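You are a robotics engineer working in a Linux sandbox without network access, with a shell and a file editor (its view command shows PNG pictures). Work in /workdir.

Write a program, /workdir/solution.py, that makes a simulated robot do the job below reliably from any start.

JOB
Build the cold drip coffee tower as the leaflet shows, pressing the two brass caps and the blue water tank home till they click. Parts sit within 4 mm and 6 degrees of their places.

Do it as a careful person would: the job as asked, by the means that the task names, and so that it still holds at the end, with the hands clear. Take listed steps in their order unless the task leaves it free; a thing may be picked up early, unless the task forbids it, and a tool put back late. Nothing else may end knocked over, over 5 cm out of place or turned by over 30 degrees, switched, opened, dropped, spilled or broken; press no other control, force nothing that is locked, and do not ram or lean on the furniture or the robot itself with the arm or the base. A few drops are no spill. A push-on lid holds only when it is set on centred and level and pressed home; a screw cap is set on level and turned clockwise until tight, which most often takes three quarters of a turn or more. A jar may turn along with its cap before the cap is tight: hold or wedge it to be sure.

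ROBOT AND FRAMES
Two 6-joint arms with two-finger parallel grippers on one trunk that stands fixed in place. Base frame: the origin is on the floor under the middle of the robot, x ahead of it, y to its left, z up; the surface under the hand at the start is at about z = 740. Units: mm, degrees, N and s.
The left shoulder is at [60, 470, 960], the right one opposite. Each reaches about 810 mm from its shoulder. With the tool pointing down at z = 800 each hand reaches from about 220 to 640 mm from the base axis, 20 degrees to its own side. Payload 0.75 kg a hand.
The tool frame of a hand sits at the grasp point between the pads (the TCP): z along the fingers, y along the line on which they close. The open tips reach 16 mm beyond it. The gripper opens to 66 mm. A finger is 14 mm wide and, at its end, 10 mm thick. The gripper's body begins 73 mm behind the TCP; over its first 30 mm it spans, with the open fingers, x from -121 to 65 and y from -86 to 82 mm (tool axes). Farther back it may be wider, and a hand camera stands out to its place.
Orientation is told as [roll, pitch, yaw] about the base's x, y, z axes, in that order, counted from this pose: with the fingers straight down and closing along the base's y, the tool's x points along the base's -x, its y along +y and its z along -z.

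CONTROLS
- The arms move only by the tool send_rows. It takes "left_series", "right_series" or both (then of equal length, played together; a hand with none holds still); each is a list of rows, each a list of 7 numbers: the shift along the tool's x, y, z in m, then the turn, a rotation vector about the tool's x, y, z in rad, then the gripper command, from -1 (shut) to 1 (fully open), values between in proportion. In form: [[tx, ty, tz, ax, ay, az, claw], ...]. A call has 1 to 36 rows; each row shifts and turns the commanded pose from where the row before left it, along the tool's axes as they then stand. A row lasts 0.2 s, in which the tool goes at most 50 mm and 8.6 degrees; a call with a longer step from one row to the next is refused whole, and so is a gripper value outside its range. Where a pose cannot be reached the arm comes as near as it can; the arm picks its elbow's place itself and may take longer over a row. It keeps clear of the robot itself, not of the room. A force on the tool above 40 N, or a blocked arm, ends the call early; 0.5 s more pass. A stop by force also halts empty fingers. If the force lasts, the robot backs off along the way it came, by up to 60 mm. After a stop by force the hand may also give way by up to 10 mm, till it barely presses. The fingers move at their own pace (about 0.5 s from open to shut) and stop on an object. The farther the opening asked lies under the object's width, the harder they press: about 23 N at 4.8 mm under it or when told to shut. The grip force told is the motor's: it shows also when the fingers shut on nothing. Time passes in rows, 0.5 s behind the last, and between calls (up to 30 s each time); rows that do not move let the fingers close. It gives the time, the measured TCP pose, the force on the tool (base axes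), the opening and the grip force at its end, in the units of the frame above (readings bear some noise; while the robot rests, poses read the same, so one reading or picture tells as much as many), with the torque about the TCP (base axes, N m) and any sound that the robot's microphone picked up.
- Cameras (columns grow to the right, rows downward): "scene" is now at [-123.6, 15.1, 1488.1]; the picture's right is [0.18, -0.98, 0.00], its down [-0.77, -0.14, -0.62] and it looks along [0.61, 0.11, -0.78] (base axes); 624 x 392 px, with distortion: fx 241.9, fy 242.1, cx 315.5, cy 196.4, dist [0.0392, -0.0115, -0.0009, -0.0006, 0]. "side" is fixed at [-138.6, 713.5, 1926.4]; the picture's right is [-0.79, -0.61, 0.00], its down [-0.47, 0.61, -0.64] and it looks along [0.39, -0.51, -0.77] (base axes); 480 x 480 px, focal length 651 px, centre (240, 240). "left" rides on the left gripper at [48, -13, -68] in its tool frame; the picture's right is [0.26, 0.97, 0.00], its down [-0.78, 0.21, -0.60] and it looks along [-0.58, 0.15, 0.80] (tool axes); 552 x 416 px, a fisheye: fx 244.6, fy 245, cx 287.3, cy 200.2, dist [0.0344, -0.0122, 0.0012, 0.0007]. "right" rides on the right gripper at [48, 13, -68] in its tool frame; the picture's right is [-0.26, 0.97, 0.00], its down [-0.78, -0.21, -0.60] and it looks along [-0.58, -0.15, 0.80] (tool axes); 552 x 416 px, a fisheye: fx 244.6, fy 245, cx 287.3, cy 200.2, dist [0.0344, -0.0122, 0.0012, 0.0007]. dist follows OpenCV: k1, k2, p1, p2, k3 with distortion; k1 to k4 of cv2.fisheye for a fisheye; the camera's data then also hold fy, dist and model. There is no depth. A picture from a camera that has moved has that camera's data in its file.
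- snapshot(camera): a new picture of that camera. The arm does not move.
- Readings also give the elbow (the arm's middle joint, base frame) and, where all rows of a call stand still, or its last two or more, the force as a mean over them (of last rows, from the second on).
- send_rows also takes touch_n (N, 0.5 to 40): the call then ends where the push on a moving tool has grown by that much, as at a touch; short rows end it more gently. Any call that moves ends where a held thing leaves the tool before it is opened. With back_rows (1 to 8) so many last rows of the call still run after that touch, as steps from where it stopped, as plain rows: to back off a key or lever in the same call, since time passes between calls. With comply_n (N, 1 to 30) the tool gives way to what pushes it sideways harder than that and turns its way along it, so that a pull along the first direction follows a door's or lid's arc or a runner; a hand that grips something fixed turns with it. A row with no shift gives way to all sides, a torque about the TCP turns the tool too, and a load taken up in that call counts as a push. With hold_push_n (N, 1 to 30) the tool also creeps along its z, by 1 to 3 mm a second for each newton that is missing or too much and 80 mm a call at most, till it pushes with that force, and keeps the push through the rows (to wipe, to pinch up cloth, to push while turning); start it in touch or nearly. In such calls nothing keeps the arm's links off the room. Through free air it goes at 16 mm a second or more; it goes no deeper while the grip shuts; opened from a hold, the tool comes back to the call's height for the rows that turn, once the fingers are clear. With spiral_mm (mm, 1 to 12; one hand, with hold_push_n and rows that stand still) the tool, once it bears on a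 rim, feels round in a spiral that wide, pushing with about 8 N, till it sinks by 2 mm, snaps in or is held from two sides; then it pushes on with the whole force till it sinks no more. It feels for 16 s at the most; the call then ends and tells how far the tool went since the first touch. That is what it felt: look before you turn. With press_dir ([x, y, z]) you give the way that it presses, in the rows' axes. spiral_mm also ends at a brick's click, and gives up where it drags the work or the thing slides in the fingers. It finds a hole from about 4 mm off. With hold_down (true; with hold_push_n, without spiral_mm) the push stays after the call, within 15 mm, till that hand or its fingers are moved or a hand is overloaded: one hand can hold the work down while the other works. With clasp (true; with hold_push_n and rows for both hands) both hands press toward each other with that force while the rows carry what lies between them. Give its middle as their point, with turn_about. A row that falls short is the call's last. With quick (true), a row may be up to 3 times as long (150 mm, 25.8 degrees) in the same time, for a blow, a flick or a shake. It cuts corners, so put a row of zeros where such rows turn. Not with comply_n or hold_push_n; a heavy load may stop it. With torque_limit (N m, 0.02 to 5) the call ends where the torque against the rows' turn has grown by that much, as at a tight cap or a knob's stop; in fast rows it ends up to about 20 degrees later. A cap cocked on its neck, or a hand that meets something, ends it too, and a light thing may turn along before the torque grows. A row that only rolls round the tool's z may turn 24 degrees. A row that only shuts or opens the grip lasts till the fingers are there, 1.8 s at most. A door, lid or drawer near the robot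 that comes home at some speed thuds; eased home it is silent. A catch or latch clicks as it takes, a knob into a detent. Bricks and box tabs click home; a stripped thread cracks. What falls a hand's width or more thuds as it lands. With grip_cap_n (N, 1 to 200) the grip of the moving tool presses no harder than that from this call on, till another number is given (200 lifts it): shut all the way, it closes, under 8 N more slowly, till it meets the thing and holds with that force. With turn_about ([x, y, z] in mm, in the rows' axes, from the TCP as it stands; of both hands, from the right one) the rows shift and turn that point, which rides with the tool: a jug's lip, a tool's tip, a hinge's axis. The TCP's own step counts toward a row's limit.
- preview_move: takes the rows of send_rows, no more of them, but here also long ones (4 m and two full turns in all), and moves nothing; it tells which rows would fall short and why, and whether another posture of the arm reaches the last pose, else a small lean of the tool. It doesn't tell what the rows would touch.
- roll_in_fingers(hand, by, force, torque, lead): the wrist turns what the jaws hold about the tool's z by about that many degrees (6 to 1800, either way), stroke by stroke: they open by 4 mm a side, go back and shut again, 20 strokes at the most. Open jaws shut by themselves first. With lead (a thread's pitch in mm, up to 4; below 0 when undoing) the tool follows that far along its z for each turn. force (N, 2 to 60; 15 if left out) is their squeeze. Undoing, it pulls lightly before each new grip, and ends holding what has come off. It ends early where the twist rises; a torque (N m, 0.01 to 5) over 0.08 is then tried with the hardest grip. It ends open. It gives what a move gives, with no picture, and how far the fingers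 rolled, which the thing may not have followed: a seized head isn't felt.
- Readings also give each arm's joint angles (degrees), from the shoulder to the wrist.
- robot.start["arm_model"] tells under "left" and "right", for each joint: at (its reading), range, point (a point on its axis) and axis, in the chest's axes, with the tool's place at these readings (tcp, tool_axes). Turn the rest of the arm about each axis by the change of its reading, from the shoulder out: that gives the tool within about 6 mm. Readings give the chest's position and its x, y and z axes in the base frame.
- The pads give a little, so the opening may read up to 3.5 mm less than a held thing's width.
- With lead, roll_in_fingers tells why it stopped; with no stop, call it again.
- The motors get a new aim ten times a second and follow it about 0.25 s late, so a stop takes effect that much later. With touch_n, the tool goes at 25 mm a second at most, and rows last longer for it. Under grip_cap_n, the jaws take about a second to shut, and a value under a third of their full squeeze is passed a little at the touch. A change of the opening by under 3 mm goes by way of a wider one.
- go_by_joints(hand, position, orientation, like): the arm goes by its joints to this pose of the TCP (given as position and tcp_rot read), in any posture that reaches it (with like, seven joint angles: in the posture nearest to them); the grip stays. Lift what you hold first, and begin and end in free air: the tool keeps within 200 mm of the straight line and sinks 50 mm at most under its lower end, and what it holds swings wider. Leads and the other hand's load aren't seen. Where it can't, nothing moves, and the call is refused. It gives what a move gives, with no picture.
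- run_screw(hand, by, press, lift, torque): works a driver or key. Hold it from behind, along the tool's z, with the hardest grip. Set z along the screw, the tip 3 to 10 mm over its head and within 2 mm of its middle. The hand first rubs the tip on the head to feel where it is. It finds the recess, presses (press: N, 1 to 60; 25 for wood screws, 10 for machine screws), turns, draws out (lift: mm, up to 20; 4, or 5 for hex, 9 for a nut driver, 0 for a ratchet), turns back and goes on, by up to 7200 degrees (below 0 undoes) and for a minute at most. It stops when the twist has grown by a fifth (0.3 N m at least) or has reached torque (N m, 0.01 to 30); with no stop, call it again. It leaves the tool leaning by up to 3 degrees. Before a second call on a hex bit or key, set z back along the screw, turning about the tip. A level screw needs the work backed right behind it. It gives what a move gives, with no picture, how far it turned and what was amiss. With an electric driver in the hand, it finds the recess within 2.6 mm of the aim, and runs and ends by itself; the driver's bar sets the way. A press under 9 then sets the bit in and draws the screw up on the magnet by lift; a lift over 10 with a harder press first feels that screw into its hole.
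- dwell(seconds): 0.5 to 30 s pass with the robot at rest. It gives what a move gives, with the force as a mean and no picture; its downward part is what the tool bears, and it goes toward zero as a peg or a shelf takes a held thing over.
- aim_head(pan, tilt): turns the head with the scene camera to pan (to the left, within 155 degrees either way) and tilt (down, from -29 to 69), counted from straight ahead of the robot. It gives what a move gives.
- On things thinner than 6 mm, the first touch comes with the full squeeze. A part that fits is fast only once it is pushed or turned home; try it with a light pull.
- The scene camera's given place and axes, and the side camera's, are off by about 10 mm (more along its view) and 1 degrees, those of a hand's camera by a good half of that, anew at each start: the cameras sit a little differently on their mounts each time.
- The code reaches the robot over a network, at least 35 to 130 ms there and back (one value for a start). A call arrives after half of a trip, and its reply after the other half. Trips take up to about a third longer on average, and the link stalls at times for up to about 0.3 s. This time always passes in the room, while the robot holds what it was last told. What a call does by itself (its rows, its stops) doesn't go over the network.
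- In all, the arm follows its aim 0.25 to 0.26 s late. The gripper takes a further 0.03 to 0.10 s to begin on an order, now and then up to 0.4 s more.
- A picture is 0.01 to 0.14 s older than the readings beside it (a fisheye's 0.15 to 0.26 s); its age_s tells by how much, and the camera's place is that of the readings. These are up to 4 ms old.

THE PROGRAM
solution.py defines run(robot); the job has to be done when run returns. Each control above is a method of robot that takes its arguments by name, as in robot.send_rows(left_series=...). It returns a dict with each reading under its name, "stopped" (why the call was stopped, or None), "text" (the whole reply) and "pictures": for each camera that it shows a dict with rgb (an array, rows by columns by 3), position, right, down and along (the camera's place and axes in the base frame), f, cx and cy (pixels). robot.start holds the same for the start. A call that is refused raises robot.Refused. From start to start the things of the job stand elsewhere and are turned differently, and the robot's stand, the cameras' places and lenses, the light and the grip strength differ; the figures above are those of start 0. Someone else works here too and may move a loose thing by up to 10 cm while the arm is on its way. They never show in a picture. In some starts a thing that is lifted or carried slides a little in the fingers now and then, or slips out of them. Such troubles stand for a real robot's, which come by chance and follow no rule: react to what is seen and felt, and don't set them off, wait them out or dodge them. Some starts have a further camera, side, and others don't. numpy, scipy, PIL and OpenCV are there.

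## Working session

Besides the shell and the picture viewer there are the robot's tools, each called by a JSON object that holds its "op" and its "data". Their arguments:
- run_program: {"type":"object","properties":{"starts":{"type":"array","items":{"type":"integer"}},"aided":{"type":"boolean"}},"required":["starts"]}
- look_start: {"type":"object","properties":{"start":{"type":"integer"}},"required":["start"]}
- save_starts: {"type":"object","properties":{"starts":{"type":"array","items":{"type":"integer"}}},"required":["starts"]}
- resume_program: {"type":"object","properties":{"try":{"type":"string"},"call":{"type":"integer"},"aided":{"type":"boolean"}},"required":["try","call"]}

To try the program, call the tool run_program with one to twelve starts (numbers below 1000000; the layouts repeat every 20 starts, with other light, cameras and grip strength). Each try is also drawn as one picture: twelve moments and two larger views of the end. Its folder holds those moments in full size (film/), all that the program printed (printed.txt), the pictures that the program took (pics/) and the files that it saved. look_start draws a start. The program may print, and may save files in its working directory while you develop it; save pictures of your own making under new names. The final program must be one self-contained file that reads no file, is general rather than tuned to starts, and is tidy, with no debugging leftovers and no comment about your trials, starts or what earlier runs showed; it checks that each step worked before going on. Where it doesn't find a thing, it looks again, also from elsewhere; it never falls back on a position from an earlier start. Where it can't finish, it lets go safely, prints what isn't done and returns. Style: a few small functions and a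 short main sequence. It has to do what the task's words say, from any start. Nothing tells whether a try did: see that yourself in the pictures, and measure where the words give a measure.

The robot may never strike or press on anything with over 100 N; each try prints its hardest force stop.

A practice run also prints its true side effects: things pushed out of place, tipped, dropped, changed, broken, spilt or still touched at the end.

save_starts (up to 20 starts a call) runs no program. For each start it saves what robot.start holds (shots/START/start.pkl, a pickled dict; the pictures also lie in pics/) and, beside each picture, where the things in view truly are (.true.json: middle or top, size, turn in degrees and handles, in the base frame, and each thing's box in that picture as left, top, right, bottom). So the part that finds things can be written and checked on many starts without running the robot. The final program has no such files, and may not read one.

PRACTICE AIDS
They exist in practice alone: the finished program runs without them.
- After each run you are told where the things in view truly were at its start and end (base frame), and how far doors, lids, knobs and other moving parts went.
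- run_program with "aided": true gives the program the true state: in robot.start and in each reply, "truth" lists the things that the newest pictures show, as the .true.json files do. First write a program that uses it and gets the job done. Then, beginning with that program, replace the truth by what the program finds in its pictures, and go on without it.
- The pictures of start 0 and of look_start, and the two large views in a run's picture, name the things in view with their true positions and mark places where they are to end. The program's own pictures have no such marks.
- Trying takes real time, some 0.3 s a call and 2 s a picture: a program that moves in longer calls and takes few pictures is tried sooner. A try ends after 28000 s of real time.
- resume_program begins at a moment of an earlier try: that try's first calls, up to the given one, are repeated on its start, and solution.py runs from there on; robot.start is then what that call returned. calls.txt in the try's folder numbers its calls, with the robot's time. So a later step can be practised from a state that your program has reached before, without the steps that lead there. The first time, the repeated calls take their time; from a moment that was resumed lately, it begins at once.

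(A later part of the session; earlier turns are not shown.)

```bash
cd /workdir; cat src/25_find.py src/40_bench.py
```

```text
# ---------------------------------------------------------------- finding things

SPOTS = np.float32(np.stack(np.meshgrid(np.arange(200, 800, 4), np.arange(-640, 600, 4), TABLE, indexing="ij"), -1)[:, :, 0])


class View:
    """A picture from a known place: its colours told against the table's, and which pixels are not yet spoken for."""

    def __init__(self, picture, camera, screens):
        self.picture, self.back = picture, inverse(camera)
        self.free = np.uint8(picture.shows(np.tensordot([1j, 1], np.indices(picture.rgb.shape[:2]), 1)))
        for shape, pose in screens:
            self.cover(shape, pose)
        red, green, blue = cv2.split(np.log(cv2.GaussianBlur(np.float32(picture.rgb), (0, 0), 0.7) + 6))
        tints = np.dstack([red - green, blue - green, green])
        pixels, free = self.project(SPOTS)
        seen = pick(tints, pixels)[free] if free.any() else tints.reshape(-1, 3)
        tints -= np.median(seen[np.argsort(norm((seen - np.median(seen, 0)) * [5, 5, 1], axis=1))[:len(seen) // 2 + 1]], 0)
        self.tints = [np.float16(tint) for tint in cv2.split(tints)]
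        self.busy = np.float32(np.maximum(norm(picture.grain(), axis=-1) / 127, np.clip(norm(tints * [8, 8, 2], axis=-1) - 0.5, 0, 0.5)))

    def cover(self, shape, pose):
        for hull in shape.hulls:
            points = apply(self.back @ pose, hull.skin(20))
            points = points[points[:, 2] > 0.2 * norm(points, axis=1)]
            if len(points):
                outline = cv2.convexHull(np.int32(pairs(self.picture.project(points)).round()))
                cv2.fillConvexPoly(self.free, outline, 0)
                cv2.polylines(self.free, [outline], True, 0, 4)

    def project(self, points):
        """Pixels for points in the base frame, and whether they are free and near enough to tell."""
        points = apply(np.float32(self.back), points)
        pixels = self.picture.project(points)
        return pixels, (pick(self.free, pixels) > 0) & (norm(points, axis=-1) < 480)


def hue(kind, view):
    """For each pixel, from 0 to 1: whether its tints are the kind's."""
    return 1 / (1 + sum(((np.float32(tint) - usual) / leeway) ** 2 for tint, usual, leeway in zip(view.tints, *kind.tint)) / 6) ** 2


def from_above(views, images, height):
    """The mean of what some images, one for each view, show at every spot."""
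    total, count = 0, 0.3
    for view, image in zip(views, images):
        pixels, free = view.project(SPOTS + np.float32(UP * height))
        total, count = total + free * pick(image, pixels), count + free
    return np.float32(total / count)


def table_top(views):
    """The least and the greatest x and y of the table."""
    bare = from_above(views, [np.uint8(cv2.blur(view.busy, (9, 9)) < 0.12) for view in views], 0) > 0.5
    bare = SPOTS[cv2.morphologyEx(np.uint8(bare), cv2.MORPH_OPEN, np.ones((13, 13))) > 0][:, :2]
    return bare.min(0) - 8, bare.max(0) + 8


def within(table, places, margin=0):
    return ((places[..., :2] > table[0] + margin) & (places[..., :2] < table[1] - margin)).all(-1)


def chances(kind, views):
    """For each spot, how much the views show of the kind's colour there, and how little of bare table."""
    height = max(kind.lifts) + 8
    colour = from_above(views, [view.hue for view in views], height)
    clutter = from_above(views, [cv2.blur(view.busy * view.free, (17, 17)) for view in views], height)
    return cv2.blur(colour, (5, 5)) * clutter ** 2 + 1e-12


@cache
def sketches(kind):
    """Points inside a kind; and points on its outline, with their directions, from every side in steps of 15 degrees."""
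    inside = np.vstack([hull.middle + 0.8 * (hull.skin(kind.size / 8) - hull.middle) for hull in kind.shape.hulls])
    outlines = np.zeros((24, 12, 2, 48, 3), np.float32)
    for i, j in np.ndindex(24, 12):
        eye = kind.middle + (200 + kind.size) * (turn(2, i * 15 * DEG) @ turn(1, (j + 0.5) * 15 * DEG))[:3, 2]
        lines = np.array(kind.shape.outline(eye, kind.size / 30))
        behind = hidden(lines[0], eye, kind.shape, -0.2)
        lines = lines[:, behind == behind.all()]
        outlines[i, j] = lines[:, np.linspace(0, lines.shape[1] - 1, 48).astype(int)]
    return np.float32(inside[RANDOM.choice(len(inside), 24)]), outlines


def likeness(kind, poses, views, blur):
    """How well the views bear out a kind at each pose: by its edges, and by its colour."""
    inside, outlines = sketches(kind)
    total, weight = np.zeros((2, len(poses))), np.full((2, len(poses)), 0.3)
    for view in views:
        picture, local = view.picture, np.float32(view.back @ poses)
        middles = apply(local, kind.middle)
        near = np.flatnonzero((norm(middles, axis=1) < 450 + kind.size / 2) & (middles[:, 2] > 0.4 * norm(middles, axis=1)))
        if not len(near):
            continue
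        local, trust = local[near], np.minimum((200 + kind.size / 2) / norm(middles[near], axis=1), 1) ** 2
        x, y, z = -np.einsum("nji,nj->in", local[:, :3, :3], middles[near])
        lines = outlines[np.int32(np.arctan2(y, x) / DEG / 15 + 24.5) % 24, np.int32(np.arctan2(np.hypot(x, y), z) / DEG / 15.001)]
        edge, normals = picture.lines(apply(local, lines[:, 0]), apply(local * np.float32([1, 1, 1, 0]), lines[:, 1]))
        face = picture.project(apply(local, inside))
        for k, (pixels, values) in enumerate([(edge, picture.support(edge, normals, blur)), (face, pick(view.hue, face))]):
            free = pick(view.free, pixels)
            total[k, near] += trust * (values * free).mean(1)
            weight[k, near] += trust * free.mean(1)
    return total / weight


def rest_tilts(kind):
    """The tilts at which a round kind can lie once it has toppled."""
    hull = ConvexHull(kind.corners[:, ::2])
    wide = norm(np.diff(hull.points[hull.simplices], axis=1)[:, 0], axis=1) > 7
    tilts = np.unique(np.abs(np.arctan2(hull.equations[wide, 0], -hull.equations[wide, 1])).round(2))
    return tilts[tilts > 0]


def laid(kind, guesses):
    """Poses for rows of: x and y of the middle, height of the lowest point above the table, turn and tilt."""
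    x, y, lift, yaw, tilt = guesses.T
    poses = turn(2, yaw) @ turn(1, tilt) @ shift(*-kind.middle)
    return shift(x, y, TABLE + lift - (poses[:, 2, :3] @ kind.corners.T + poses[:, 2, 3:]).min(1)) @ poses


def sift(kind, tilts, views, table, obstacles, count):
    """Tries a kind at many likely spots on the table, clear of the obstacles, and refines the best."""
    def merit(guesses, blur):
        poses = laid(kind, guesses)
        edges, colour = likeness(kind, poses, views, blur)
        overlap = np.maximum(-gaps(apply(poses, sketches(kind)[0]), obstacles) - blur, 0)
        return (1 + 0.4 * blur) * edges + 0.7 * np.tanh(2.5 * colour) - 0.2 * overlap + within(table, guesses)

    def best_around(places, scatter, blur):
        guesses = np.c_[places[:, :2] + RANDOM.normal(0, scatter, (count, 2)), RANDOM.choice(kind.lifts, count),
                        RANDOM.uniform(0, 2 * np.pi, count), RANDOM.choice(tilts, count)]
        guesses = guesses[np.argsort(-merit(guesses, blur + kind.size // 80))]
        cells = np.c_[guesses[:, :2] // 25, guesses[:, 4], guesses[:, 3] // 0.8 * (any(tilts) or not kind.round)]
        return guesses[np.sort(np.unique(cells, axis=0, return_index=True)[1])]

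    odds = np.float64(chances(kind, views)[within(table, SPOTS)])
    guesses = best_around(RANDOM.choice(SPOTS[within(table, SPOTS)], count, p=odds / odds.sum()), 2, 3)
    places = guesses[np.sort(np.unique(guesses[:, :2] // 25, axis=0, return_index=True)[1])]
    guesses = np.vstack([places[:15], best_around(places[(RANDOM.geometric(0.15, count) - 1) % len(places)], 7, 2)])
    for share, stride, blur in ((100, 4, 2), (60, 3, 2), (36, 2.5, 1), (24, 2, 1), (16, 1.5, 1), (10, 1, 0), (5, 0.5, 0)):
        guesses, angle = guesses[:share * count // 8000], min(2 / kind.size, 0.05)
        steps = RANDOM.normal(size=(len(guesses), 600 // share + 25, 5)) * [1, 1, 0, angle, angle * any(tilts)]
        steps[:, 0] = 0
        trials = guesses[:, None] + steps * stride * (1 + kind.size / 300)
        merits = merit(trials.reshape(-1, 5), blur).reshape(len(guesses), -1)
        guesses = trials[np.arange(len(guesses)), merits.argmax(1)][np.argsort(-merits.max(1))]
    return laid(kind, guesses[:1])[0]


def filling(kind, pose, views):
    """How many more pixels within the kind's outline have its colour than not."""
    total = 0
    for view in views:
        free = view.free.copy()
        view.cover(kind.shape, pose)
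        total, view.free = total + ((free - view.free) * (view.hue - 0.25)).sum(), free
    return total


def right_end_up(kind, pose, views):
    """A thing on its side looks much the same end for end: picks the way round that its colour fills better."""
    _, low, _, high = kind.barrel
    return max(pose, pose @ shift(0, 0, low + high) @ turn(1, np.pi), key=lambda pose: filling(kind, pose, views))


def find(kind, views, table, obstacles):
    """The likeliest pose of a kind, and how well the views bear it out. It takes more to believe that it has toppled."""
    for view in views:
        view.hue = hue(kind, view)
    poses = [sift(kind, [0.0], views, table, obstacles, 3000 if kind.round else 8000)]
    if kind.round and likeness(kind, poses[0][None], views, 0)[0, 0] < 0.55:
        poses.append(sift(kind, rest_tilts(kind), views, table, obstacles, 8000))
    edges, colour = likeness(kind, np.array(poses), views, 0)
    scores = edges * np.tanh(4 * colour) * [np.interp(lean_of(pose) / DEG, [0, 10, 30, 110, 140], [1, 0.5, 0.93, 0.93, 0.8]) for pose in poses]
    pose = poses[scores.argmax()]
    return right_end_up(kind, pose, views) if abs(pose[2, 2]) < 0.25 else pose, scores.max()
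# ---------------------------------------------------------------- the robot and what it knows

# Poses of the left hand that show its half of the table (x, y, z, tilt and turn in degrees); the right hand mirrors them.
LOOKOUTS = np.array([(430, 60, 970, 0, -45), (300, 130, 970, -15, -35), (320, 130, 950, 45, -60), (450, 250, 970, -10, -25),
                     (540, 90, 970, 25, -35), (560, 300, 980, 15, -15), (480, 440, 970, 5, 0), (320, 400, 970, -15, -10)])


class Thing(Node):
    def __init__(self, belief, kind):
        super().__init__(belief)
        self.kind, self.placed, self.lost, self.origin = kind, False, False, None

    def lay(self, pose):
        """Takes the thing to lie loose at about this pose."""
        self.put(None, pose)
        self.waver(2.5)
        self.lost = False

    def leeway(self, mm):
        """The root of a covariance for the ways the thing can move: between the fingertips, in the tower or on the table."""
        pose, spin = self.pose(), 0 if self.kind.round else 0.4
        if self.parent and not isinstance(self.parent, Thing):
            about, moves = self.parent.pose() @ shift(2, 0, 16 - self.kind.depth), spread((1, 0.25, 1), (0.3, 1.2, 0.3))
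        elif self.parent or lean_of(pose) > 3 * DEG or pose[2, 3] > TABLE + 18:
            about, moves = pose @ shift(*self.kind.middle), spread(1, (1.2, 1.2, spin))
        else:
            about, moves = shift(*pose[:3, 3]), spread((1, 1, 0.1), (0.05, 0.05, spin))
        return adjoint(inverse(pose) @ about) * moves * mm

    def waver(self, mm):
        self.belief.fade(self.slot, 1, self.leeway(mm))

    def grasp(self, arm):
        """The fingers have shut on the thing, which centres it between them."""
        self.origin = self.pose()
        self.put(arm.hand, self.origin)
        self.local = shift(0, -apply(self.local, [0, 0, self.kind.pinch])[1], 0) @ self.local
        self.waver(1.5)

    def rest(self, parent, pose, mm, degrees):
        """Takes the thing to stand within about so far of a pose, in the tower or (with no parent) on the table."""
        self.put(parent, pose)
        self.shake(mm, degrees)

    def shake(self, mm, degrees):
        self.loosen(spread((mm, mm, 0.5 * mm), (degrees, degrees, 0 if self.kind.round else 0.4 * mm)))


class Bench:
    def __init__(self, robot):
        self.link, self.belief, self.things, self.base = Link(robot), Belief(), [], None
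        self.arms = self.link.arms = [Arm(self.link, name, self.belief) for name in ("left", "right")]
        self.table = SPOTS[0, 0, :2], SPOTS[-1, -1, :2]
        for arm in self.arms:
            self.measure(arm, arm.hand, fingers(arm.opening), [], reach=20)

    def other(self, arm):
        return self.arms[arm is self.arms[0]]

    def held(self, arm):
        return [thing for thing in self.things if thing.parent is arm.hand]

    def holder(self, thing):
        return next(arm for arm in self.arms if thing.parent is arm.hand)

    def obstacles(self, *without):
        return [(thing.kind.shape, thing.pose()) for thing in self.things if thing not in without and not thing.lost]

    def screens(self, thing):
        """The things that may hide a thing."""
        return self.obstacles(thing, *(other for other in self.things if other.kind.clear))

    def measure(self, arm, node, shape, screens, leeway=None, guess=None, reach=15):
        """Seeks a shape in the arm's last picture, where it is expected or else within a leeway, and corrects the belief."""
        pose, back = node.pose(), inverse(arm.camera.pose())
        slopes = adjoint(inverse(pose)) @ (node.slopes() - arm.camera.slopes())
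        cov, screens = slopes @ self.belief.cov @ slopes.T, [(screen, back @ place) for screen, place in screens]
        fit = track(arm.picture, shape, back @ pose, cov, screens, None if guess is None else back @ guess, reach)
        if leeway is not None and fit.support < 0.8:
            wide = track(arm.picture, shape, back @ pose, cov + leeway @ leeway.T, screens, reach=50)
            if wide.support > max(fit.support + 0.1, 0.48) and wide.evidence > 1.2 * fit.evidence + 5:
                self.belief.fade(node.slot, 1, leeway)
                fit = wide
        if fit.good:
            self.belief.fuse(slopes, fit.information, fit.pull)
        return fit

    def look(self, arm, focus=None):
        """Takes a picture and measures all things near the camera. Returns the fit of the focus, which may have moved."""
        arm.picture, fits, others = self.link.picture(arm.name), {}, arm.jaws() + self.other(arm).body()
        for thing in sorted(self.things, key=lambda thing: thing is focus):
            to = (inverse(arm.camera.pose()) @ thing.pose())[:3, 3]
            if norm(to) < 450 and to[2] > 0 and not thing.lost and thing.kind not in FIXTURES:
                leeway = thing.leeway(8) if thing is focus and thing.parent in (None, arm.hand) else None
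                fits[thing] = self.measure(arm, thing, thing.kind.shape, others + self.screens(thing), leeway)
        return fits.get(focus, Fit())

    def travel(self, arm, pose, onward=None):
        if not arm.anchored:
            arm.anchor()
        held = self.held(arm)
        load = np.vstack([np.zeros((0, 3))] + [apply(t.local, hull.skin(10)) for t in held for hull in t.kind.shape.hulls])
        path = plan_route(arm, pose, load, self.obstacles(*held) + self.other(arm).body(), 17 if onward is None else -3)
        if onward is None:
            arm.follow(path)
        else:
            arm.poise(pose, onward, path[:-1])

    def park(self, arm):
        home = shift(*arm.shoulder) @ shift(260, 0, 90) @ TOOL_DOWN
        if norm((home - arm.hand.pose())[:3, 3]) > 40:
            self.travel(arm, home)

    def watch(self, arm, thing, poses, span, eyes, busy=()):
        """Brings the arm's camera to where it would see the thing at some poses, clear of the busy shapes."""
        points = np.vstack([apply(pose, hull.skin(20)) for pose in poses for hull in thing.kind.shape.hulls])
        arm.grip, obstacles = OPEN, self.obstacles() + self.other(arm).body() + list(busy)
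        self.travel(arm, plan_view(arm, points, span, obstacles, self.other(arm).body() + self.screens(thing), eyes))

    def tour(self, arm, scatter):
        """Takes the arm round those of its lookouts that it can get to, and yields after a look from each."""
        side, arm.grip = 1 if arm.name == "left" else -1, OPEN
        self.park(self.other(arm))
        for x, y, z, tilt, yaw in LOOKOUTS + scatter * RANDOM.uniform(-1, 1, LOOKOUTS.shape) * [40, 40, 0, 10, 25]:
            with suppress(Trouble):
                self.travel(arm, shift(x, side * y, z) @ turn(2, side * yaw * DEG) @ turn(1, -tilt * DEG) @ TOOL_DOWN)
                self.look(arm)
                yield

    def view(self, arm):
        return View(arm.picture, arm.camera.pose(), arm.jaws() + self.other(arm).body() + self.obstacles())

    def calibrate(self, arm):
        """Finds the tower's base with an arm whose errors are not yet known."""
        base = self.base
        base.lost = True
        for scatter in (0, 1, 1):
            for _ in self.tour(arm, scatter):
                view = View(arm.picture, arm.camera.pose(), arm.jaws())
                rough = view.back @ find(BASE, [view], self.table, [])[0]
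                jaws = [(shape, view.back @ pose) for shape, pose in arm.jaws()]
                fit = track(arm.picture, BASE.shape, rough, np.diag(spread(10, 4) ** 2), jaws, reach=20)
                if fit.support < 0.7 or fit.count < 200:
                    continue
                pose = arm.camera.pose() @ fit.pose
                if arm is self.arms[0]:
                    base.put(None, shift(*pose[:2, 3], TABLE) @ turn(2, yaw_of(pose)))
                    base.loosen(spread((30, 30, 0.2), (0.05, 0.05, 8)))
                guess = max(pose @ spins(BASE), key=lambda pose: pose[:3, 0] @ base.pose()[:3, 0])
                base.lost = not self.measure(arm, base, BASE.shape, arm.jaws(), guess=guess, reach=3).good
                if not base.lost:
                    return
        raise Trouble("the base is nowhere to be seen")

    def survey(self):
        """Calibrates both arms on the base and finds all the other things."""
        self.base, shots = Thing(self.belief, BASE), []
        self.base.placed, self.things = True, [self.base]
        for arm in self.arms:
            self.calibrate(arm)
            shots += [(self.view(arm), self.base.pose()) for _ in self.tour(arm, 0)]
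        for view, base in shots:
            view.back = view.back @ base @ inverse(self.base.pose())
        views, doubtful = [view for view, _ in shots], []
        self.table = table_top(views)
        for kind in PARTS:
            pose, edges = find(kind, views, self.table, self.obstacles())
            thing = Thing(self.belief, kind)
            thing.lay(pose)
            self.things.append(thing)
            thing.lost = edges < kind.faint
            if edges < 1.3 * kind.faint or lean_of(pose) > 0:
                doubtful.append(thing)
            for view in views if not thing.lost else ():
                view.cover(kind.shape, pose)
        for thing in doubtful:
            if thing.kind not in FIXTURES:
                self.search(thing)

    def close_views(self, thing, span):
        """Views, from several sides, of where a thing is thought to be."""
        views, eyes = [], []
        near, far = sorted(self.arms, key=lambda arm: norm(arm.shoulder - thing.pose()[:3, 3]))
        for arm in (near, near, far):
            with suppress(Trouble):
                self.park(self.other(arm))
                self.watch(arm, thing, [thing.pose()], span, eyes)
                self.look(arm)
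                views.append(self.view(arm))
                eyes.append(arm.camera.pose()[:3, 3])
        return views

    def search(self, thing):
        """Finds a thing anew: near where it was, else all over the table, and makes sure of it from close by."""
        kind, thing.lost, views, toured = thing.kind, True, [], False
        for _ in range(5):
            before = apply(thing.pose(), kind.middle)
            views = views[-19:] + self.close_views(thing, 250)
            pose, edges = find(kind, views, self.table, self.obstacles())
            if edges < kind.faint:
                views += [self.view(arm) for arm in self.arms for _ in self.tour(arm, toured)]
                toured, (pose, edges) = True, find(kind, views, self.table, self.obstacles())
            elif norm(apply(pose, kind.middle) - before) < 50:
                return thing.lay(pose)
            thing.put(None, pose)
        raise Trouble(f"the {kind.name} is nowhere to be seen")
```

```bash
cd /workdir; cat src/50_job.py
```

```text
# ---------------------------------------------------------------- building the tower

# The leaflet's order: the part, its foot's height above the table, what it rests on, and how far along the base.
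STEPS = [(BEAKER, 20, BASE, 0), (DARK_POST, 20, BASE, 72), (DARK_POST, 20, BASE, -72), (DARK_SHELF, 112, DARK_POST, 0),
         (FUNNEL, 103, DARK_SHELF, 0), (FILTER, 126, FUNNEL, 0), (DISH, 156, FUNNEL, 0),
         (PALE_POST, 121, DARK_POST, 72), (PALE_POST, 121, DARK_POST, -72), (PALE_SHELF, 201, PALE_POST, 0),
         (CAP, 210, PALE_POST, 72), (CAP, 210, PALE_POST, -72), (NOZZLE, 191, PALE_SHELF, 0), (TANK, 215, NOZZLE, 0),
         (LID, 280, TANK, 0)]


class Site:
    """A part's place in the tower, on one support or across two, as they are now believed to stand."""

    def __init__(self, bench, kind, height, under, along):
        self.height, self.along, self.drop = height, along, 21 if kind is FILTER else 0
        self.supports = [thing for thing in bench.things if thing.kind is under and thing.placed
                         and along * (inverse(bench.base.pose()) @ thing.pose())[0, 3] > -100]

    def points(self):
        return np.array([apply(thing.pose(), [0 if thing.kind.round else self.along, 0, TABLE + self.height - thing.pose()[2, 3]])
                         for thing in self.supports])

    def pose(self):
        points = self.points()
        return shift(*np.mean(points, 0)) @ turn(2, np.arctan2(*(points[-1] - points[0])[1::-1]))


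def around(bench, thing):
    """What the hand must keep clear of while it handles a thing; it may reach into the funnel with the filter."""
    return bench.obstacles(thing, *[other for other in bench.things if thing.kind is FILTER and other.kind is FUNNEL and other.placed])


def has_hold(arm, kind):
    return arm.grip == 0 and abs(arm.opening + 1 - kind.width) < 3.5


def come_over(bench, thing, carry):
    """Lines the open hand up above a thing, and returns the pose for gripping it."""
    arm, planned = carry.arm, thing.pose() @ carry.grip
    for _ in range(5):
        thing.waver(1)
        thing.lost = not bench.look(arm, thing).good
        grasp = thing.pose() @ carry.grip
        if thing.lost or norm((grasp - planned)[:3, 3]) > 12:
            raise Trouble("it is not where it was")
        miss = untwist(inverse(arm.hand.pose()) @ raised(thing.kind, grasp))
        if abs(miss[1]) < 1 and norm(miss[:3]) < 2.5 and norm(miss[3:]) < 1.2 * DEG:
            break
        arm.poise(raised(thing.kind, grasp), grasp)
    return grasp


def grip(bench, thing, carry):
    arm, kind = carry.arm, thing.kind
    bench.park(bench.other(arm))
    arm.grip, grasp = room_for(kind), thing.pose() @ carry.grip
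    bench.travel(arm, raised(kind, grasp), grasp)
    for leeway in (4, 4.5, 5):
        path = arm.line(come_over(bench, thing, carry), 6)
        arm.follow(path)
        arm.learn(path[-1])
        bench.look(arm, thing)
        grasp = thing.pose() @ carry.grip
        if norm((grasp - arm.hand.pose())[:3, 3]) < leeway:
            break
        arm.lift(kind)
        arm.poise(raised(kind, grasp), grasp)
    else:
        raise Trouble("the hand did not come down on it")
    arm.set_grip(0)
    if not has_hold(arm, kind):
        raise Trouble("the fingers did not get hold of it")
    thing.grasp(arm)


def take(bench, thing, carry):
    grip(bench, thing, carry)
    carry.arm.lift(thing.kind)
    bench.look(carry.arm, thing)


def press_home(arm, heard):
    """Presses a little harder each time, till a new click or till the thing must be home."""
    for _ in range(9):
        if arm.link.clicked(heard) or arm.force[2] > 22 or norm(arm.force) > 30:
            return
        arm.send(arm.lean_on(-2.5 * UP))


def best_spin(bench, thing, place):
    """The turn about its own axis with which a held thing is best left at a place."""
    costs, turns = carry_costs(bench.holder(thing), thing.kind, place, inverse(thing.local)[None], around(bench, thing), least=1)
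    if not np.isfinite(costs[0]):
        raise Trouble("the hand has no room there")
    return turns[0]


class Setting:
    """Sets a held thing into a site or on a spot, lets go of it and checks that it sits there."""

    def __init__(self, bench, thing, goal):
        self.bench, self.thing, self.kind, self.goal = bench, thing, thing.kind, goal
        self.arm = bench.holder(thing)
        self.watcher, self.snaps = bench.other(self.arm), self.kind in (CAP, TANK) and goal.supports
        self.spin, self.aside, self.lead, self.heard = np.eye(4), np.eye(4), 0, len(bench.link.sounds)
        self.spin = best_spin(bench, thing, self.place())
        self.pivot = shift(*self.arm.shoulder) @ turn(2, self.arm.solve(self.place() @ inverse(thing.local))[0])
        self.lever, _, level = (inverse(self.pivot) @ self.place())[:3, 3]
        self.swings = abs(level) < 35  # level with the shoulder, that joint alone moves the thing straight up and down

    def place(self):
        """Where the thing is aimed at. A shelf whose posts stand too near or too far apart favours its leading end."""
        spare = norm(np.diff(self.goal.points(), axis=0)) - 144 if self.lead else 0
        return shift(0, 0, self.goal.drop) @ self.goal.pose() @ self.spin @ self.aside @ shift(self.lead * spare / 2, 0, 0)

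    def rise(self, height):
        """The move that takes the thing from its place to a height on its way in."""
        plumb = self.kind.entry / 2 if self.swings else height
        return self.pivot @ turn(1, (plumb - height) / self.lever) @ inverse(self.pivot) @ shift(0, 0, plumb)

    def hand(self, height):
        return self.rise(height) @ self.place() @ inverse(self.thing.local)

    def off(self):
        """The thing's height above its place, and how it lies off its way in."""
        height = (self.thing.pose() - self.place())[2, 3]
        return shift(0, 0, height) @ inverse(self.rise(height) @ self.place()) @ self.thing.pose()

    def glance(self, slack=0.4):
        if not has_hold(self.arm, self.kind):
            raise Trouble("it has slipped out")
        self.thing.waver(slack)
        self.bench.look(self.arm, self.thing)

    def sight(self):
        self.glance()
        self.bench.look(self.watcher, self.thing)

    def change_view(self):
        """Takes the other hand's camera round to look across the last line of sight."""
        with suppress(Trouble):
            self.bench.watch(self.watcher, self.thing, [shift(0, 0, height) @ self.place() for height in (0, self.kind.entry + 10)],
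                             130, [self.eye], [(PALM, self.hand(0)), (PALM, raised(self.kind, self.hand(0)))])
        self.eye = self.watcher.camera.pose()[:3, 3]
        self.sight()

    def unsettle(self):
        """Allows for a touch that has moved the supports and the hand."""
        self.arm.hand.loosen(spread(0.7, 0.1))
        for support in self.goal.supports:
            if support is not self.bench.base:
                support.shake(0.4, 0.1)

    def holes(self):
        return np.outer([1, -1], [0 if self.kind.round else 72, 0, 0])

    def ends(self):
        """How far the thing's two ends are from their places."""
        return apply(self.off(), self.holes()) - self.holes()

    def misfit(self):
        """By how much the thing would miss the mouth of its place, if it went straight down."""
        return norm(self.ends()[:, :2], axis=1).max() + max(lean_of(self.off()) / DEG - 1, 0)

    def clicked(self):
        return self.bench.link.clicked(self.heard)

    def line_up(self):
        hover = self.kind.entry + (9 if self.swings else 5)
        for _ in range(4):
            for _ in range(3):
                if self.misfit() < (1.8 if self.swings else 0.7) and abs(self.off()[2, 3] - hover) < 4:
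                    break
                self.arm.poise(self.hand(hover), shift(0, 0, -hover) @ self.hand(hover))
                if self.swings:
                    self.arm.ease()
            if self.swings:
                self.refine()
            self.sight()
            if self.misfit() < (0.6 if self.lead else 0.9):
                return

    def refine(self):
        for _ in range(6):
            if norm(self.ends()[:, :2], axis=1).max() < (0.45 if self.lead else 0.6):
                return
            self.arm.nudge(apply(self.thing.pose(), self.holes()), -self.ends() @ self.place()[:3, :3].T)

    def lower(self, height):
        fall = self.off()[2, 3] - height
        if self.swings:
            self.arm.swing(fall / self.lever)
        else:
            self.arm.follow(self.arm.line(shift(0, 0, -fall) @ self.arm.hand.pose(), 2.5))

    def enter(self):
        """Tries the thing gently in the mouth of its place."""
        self.lower(max(self.kind.entry - 8, 5 if self.snaps else -2))
        self.glance()
        return self.ends()[:, 2].max() < self.kind.entry - 3

    def seat(self):
        self.lower(-3)
        if self.snaps:
            press_home(self.arm, self.heard)
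        self.glance(1.5 if self.lead else 0.8)
        return self.ends()[:, 2].max() < (4 if self.goal.supports else 8) or self.clicked()

    def work_in(self):
        """Where only one end of a shelf has passed its post's ledge, eases the other, lines it up and lowers it again."""
        for _ in range(2):
            if not self.lead or self.ends()[:, 2].min() > 5:
                return False
            self.lead = np.sign(self.ends()[:, 2] @ [1, -1])
            self.lower(self.off()[2, 3] + 4)
            self.arm.relax()
            self.unsettle()
            self.sight()
            self.refine()
            if self.seat():
                return True
        return False

    def insert(self):
        """Lines the thing up and lowers it. Where it catches on a rim, lifts it out and tries a little to one side."""
        for attempt in range(12):
            aside = 0.3 * np.sqrt(max(attempt - 1, 0)) * np.exp(2.4j * attempt)
            self.aside = shift(aside.real, aside.imag, 0)
            self.lead = 0.7 * (-1) ** attempt if self.kind is PALE_SHELF and self.goal.supports else 0
            self.line_up()
            if self.enter() and (self.seat() or self.work_in()):
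                return
            self.lower(self.kind.entry + 15)
            self.unsettle()
            self.change_view()
        raise Trouble("it does not go in")

    def let_go(self):
        bench, arm, thing = self.bench, self.arm, self.thing
        arm.relax()
        arm.set_grip(self.kind.width + 5 if self.kind is FILTER else room_for(self.kind))
        thing.rest(bench.base if self.goal.supports else None, shift(0, 0, -self.goal.drop - self.off()[2, 3]) @ thing.pose(), 1.5, 0.9)
        arm.lift(self.kind)

    def check(self):
        bench, thing = self.bench, self.thing
        fits = [bench.look(arm, thing) for arm in (self.arm, self.watcher)]
        thing.lost = not (self.clicked() or any(fit.good for fit in fits))
        if thing.lost:
            raise Trouble("it did not stay there")
        if self.goal.supports:
            if not self.clicked() and (self.misfit() > 7 or abs(self.off()[2, 3] + self.goal.drop) > 3 + 0.3 * self.kind.entry):
                raise Trouble("it does not sit right")
            thing.rest(bench.base, self.goal.pose() @ self.spin, 0.7, 0.2)
            thing.placed = True

    def run(self):
        self.unsettle()
        self.bench.travel(self.arm, self.hand(self.kind.entry + 25), self.hand(0))
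        self.thing.waver(1)
        self.eye = self.arm.camera.pose()[:3, 3]
        for _ in range(1 if self.kind.round or not self.goal.supports else 2):
            self.change_view()
        self.insert()
        self.let_go()
        self.check()


def lay_down(bench, thing, pose):
    """Leaves a held thing on the table in any attitude."""
    arm, kind = bench.holder(thing), thing.kind
    pose = pose @ best_spin(bench, thing, pose)
    bench.travel(arm, raised(kind, pose @ inverse(thing.local)), pose @ inverse(thing.local))
    bench.look(arm, thing)
    arm.follow(arm.line(pose @ inverse(thing.local), 3))
    arm.relax()
    arm.set_grip(room_for(kind))
    thing.lay(pose)
    arm.lift(kind)
    thing.lost = not bench.look(arm, thing).good


def put_aside(bench, thing):
    """Stands a held thing on a free spot, or else lays it back as it was."""
    for drop, spot in product((0, 5), free_spots(bench.arms, thing.kind, bench.table, bench.obstacles(thing))):
        try:
            setting = Setting(bench, thing, Spot(spot.place, drop))
        except Trouble:
            continue
        return setting.run()
    lay_down(bench, thing, shift(0, 0, 2) @ thing.origin)


def recover(bench, thing, arm):
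    """After a mishap: gets the hand clear and empty."""
    for _ in range(4):
        try:
            if not (thing.parent is arm.hand and has_hold(arm, thing.kind)):
                arm.set_grip(max(room_for(thing.kind), arm.grip))
                if thing.parent is arm.hand:
                    thing.put(None, shift(*thing.pose()[:2, 3], TABLE))
                    thing.lost = True
            with suppress(Trouble):
                arm.lift(thing.kind)
            if thing.parent is arm.hand:
                bench.look(arm, thing)
                bench.park(bench.other(arm))
                put_aside(bench, thing)
            return
        except Trouble as mishap:
            print(f"{thing.kind.name}: {mishap}")
    raise Trouble(f"the {thing.kind.name} could not be put down")


def bring(bench, things, plan):
    """Carries one of some like things as plan(thing) says, starting over after each mishap. Returns the thing."""
    for _ in range(7):
        for thing in things:
            if thing.lost:
                bench.search(thing)
        thing, carry = min(((thing, plan(thing)) for thing in things), key=lambda pair: pair[1].cost)
        if not carry.arm:
            uncover(bench, thing)
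            continue
        try:
            take(bench, thing, carry)
            if lean_of(carry.goal.pose()) > 45 * DEG:
                lay_down(bench, thing, carry.goal.pose())
            else:
                Setting(bench, thing, carry.goal).run()
            return thing
        except Trouble as mishap:
            print(f"{thing.kind.name}: {mishap}")
            recover(bench, thing, carry.arm)
    raise Trouble(f"the {things[0].kind.name} could not be brought to its place")


def fit_part(bench, kind, site):
    def plan(thing):
        direct = plan_carry(bench.arms, kind, thing.pose(), site, around(bench, thing))
        if direct.cost < 14:
            return direct
        relay = plan_relay(bench.arms, kind, thing.pose(), site, bench.table, around(bench, thing))
        relay.cost += 10
        return cheapest([direct, relay])

    things = [thing for thing in bench.things if thing.kind is kind and not thing.placed]
    for _ in range(4):
        things = [bring(bench, things, plan)]
        if things[0].placed:
            return
    raise Trouble(f"the {kind.name} could not be brought to its place")


def press_again(bench, thing):
    """Grips a part where it sits in the tower, and presses it home."""
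    pose = thing.pose()
    carry = plan_carry(bench.arms, thing.kind, pose, Spot(pose), around(bench, thing))
    if not carry.arm:
        raise Trouble("it is out of reach")
    try:
        grip(bench, thing, carry)
        press_home(carry.arm, len(bench.link.sounds))
    finally:
        carry.arm.relax()
        carry.arm.set_grip(room_for(thing.kind))
        thing.rest(bench.base, pose, 0.7, 0.2)
        carry.arm.lift(thing.kind)


def count_clicks(bench):
    """Where a click is missing, or a part was heard to pop off, presses all that must click once more."""
    things, sounds = [thing for thing in bench.things if thing.placed and thing.kind in (CAP, TANK)], bench.link.sounds
    if sounds.count("snap") - sounds.count("pop") >= len(things):
        return
    for thing in things:
        try:
            press_again(bench, thing)
        except Trouble as mishap:
            print(f"A {thing.kind.name} may not be home: {mishap}.")
    sounds[:] = ["snap"] * len(things)


def grip_cost(bench, thing, obstacles):
    holds, costs = grips(thing.kind, apply(thing.pose(), [0, 0, thing.kind.pinch])[2] - TABLE)
    return min((costs + carry_costs(arm, thing.kind, thing.pose(), holds, obstacles)[0]).min() for arm in bench.arms)


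def loose_parts(bench):
    return [thing for thing in bench.things if thing.kind not in FIXTURES and not thing.placed]


def foreseen(bench, thing):
    """The obstacles, with the tower as it will stand by the time a thing is needed."""
    needed = max(k for k, step in enumerate(STEPS) if step[0] is thing.kind)
    return bench.obstacles(thing) + [(kind.shape, bench.base.pose() @ shift(along, 0, height)) for kind, height, _, along in STEPS[:needed]]


def move_aside(bench, thing):
    def plan(thing):
        return cheapest(plan_carry(bench.arms, thing.kind, thing.pose(), spot, bench.obstacles(thing))
                        for spot in free_spots(bench.arms, thing.kind, bench.table, foreseen(bench, thing)))

    bring(bench, [thing], plan)


def uncover(bench, thing):
    """Moves aside the loose part that keeps the hands from a thing. If there is none, the thing must be sought anew."""
    near = [other for other in loose_parts(bench) if other is not thing and norm((other.pose() - thing.pose())[:3, 3]) < 200]
    costs = [grip_cost(bench, thing, bench.obstacles(thing, other)) + grip_cost(bench, other, bench.obstacles(other)) for other in near]
    if np.isfinite(costs).any() and grip_cost(bench, thing, bench.obstacles(thing)) > min(costs):
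        move_aside(bench, near[np.argmin(costs)])
    else:
        thing.lost = True


def make_room(bench):
    """Moves aside each part that the tower will have put out of the hands' reach by the time it is needed."""
    for thing in loose_parts(bench):
        if (thing.kind not in (BEAKER, DARK_POST, DARK_SHELF)
                and grip_cost(bench, thing, foreseen(bench, thing)) > max(grip_cost(bench, thing, bench.obstacles(thing)) + 4, 12)):
            move_aside(bench, thing)


def leave(bench):
    """Puts down whatever is still held, and takes both hands clear."""
    for arm in bench.arms:
        for thing in bench.held(arm):
            with suppress(Trouble):
                recover(bench, thing, arm)
    for arm in bench.arms * 2:
        with suppress(Trouble):
            bench.park(arm)


def run(robot):
    bench, steps = Bench(robot), list(STEPS)
    try:
        bench.survey()
        make_room(bench)
        while steps:
            fit_part(bench, steps[0][0], Site(bench, *steps[0]))
            steps.pop(0)
            count_clicks(bench)
    except Trouble as trouble:
        print(f"Not done: {', '.join(step[0].name for step in steps)} ({trouble}).")
    leave(bench)
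```

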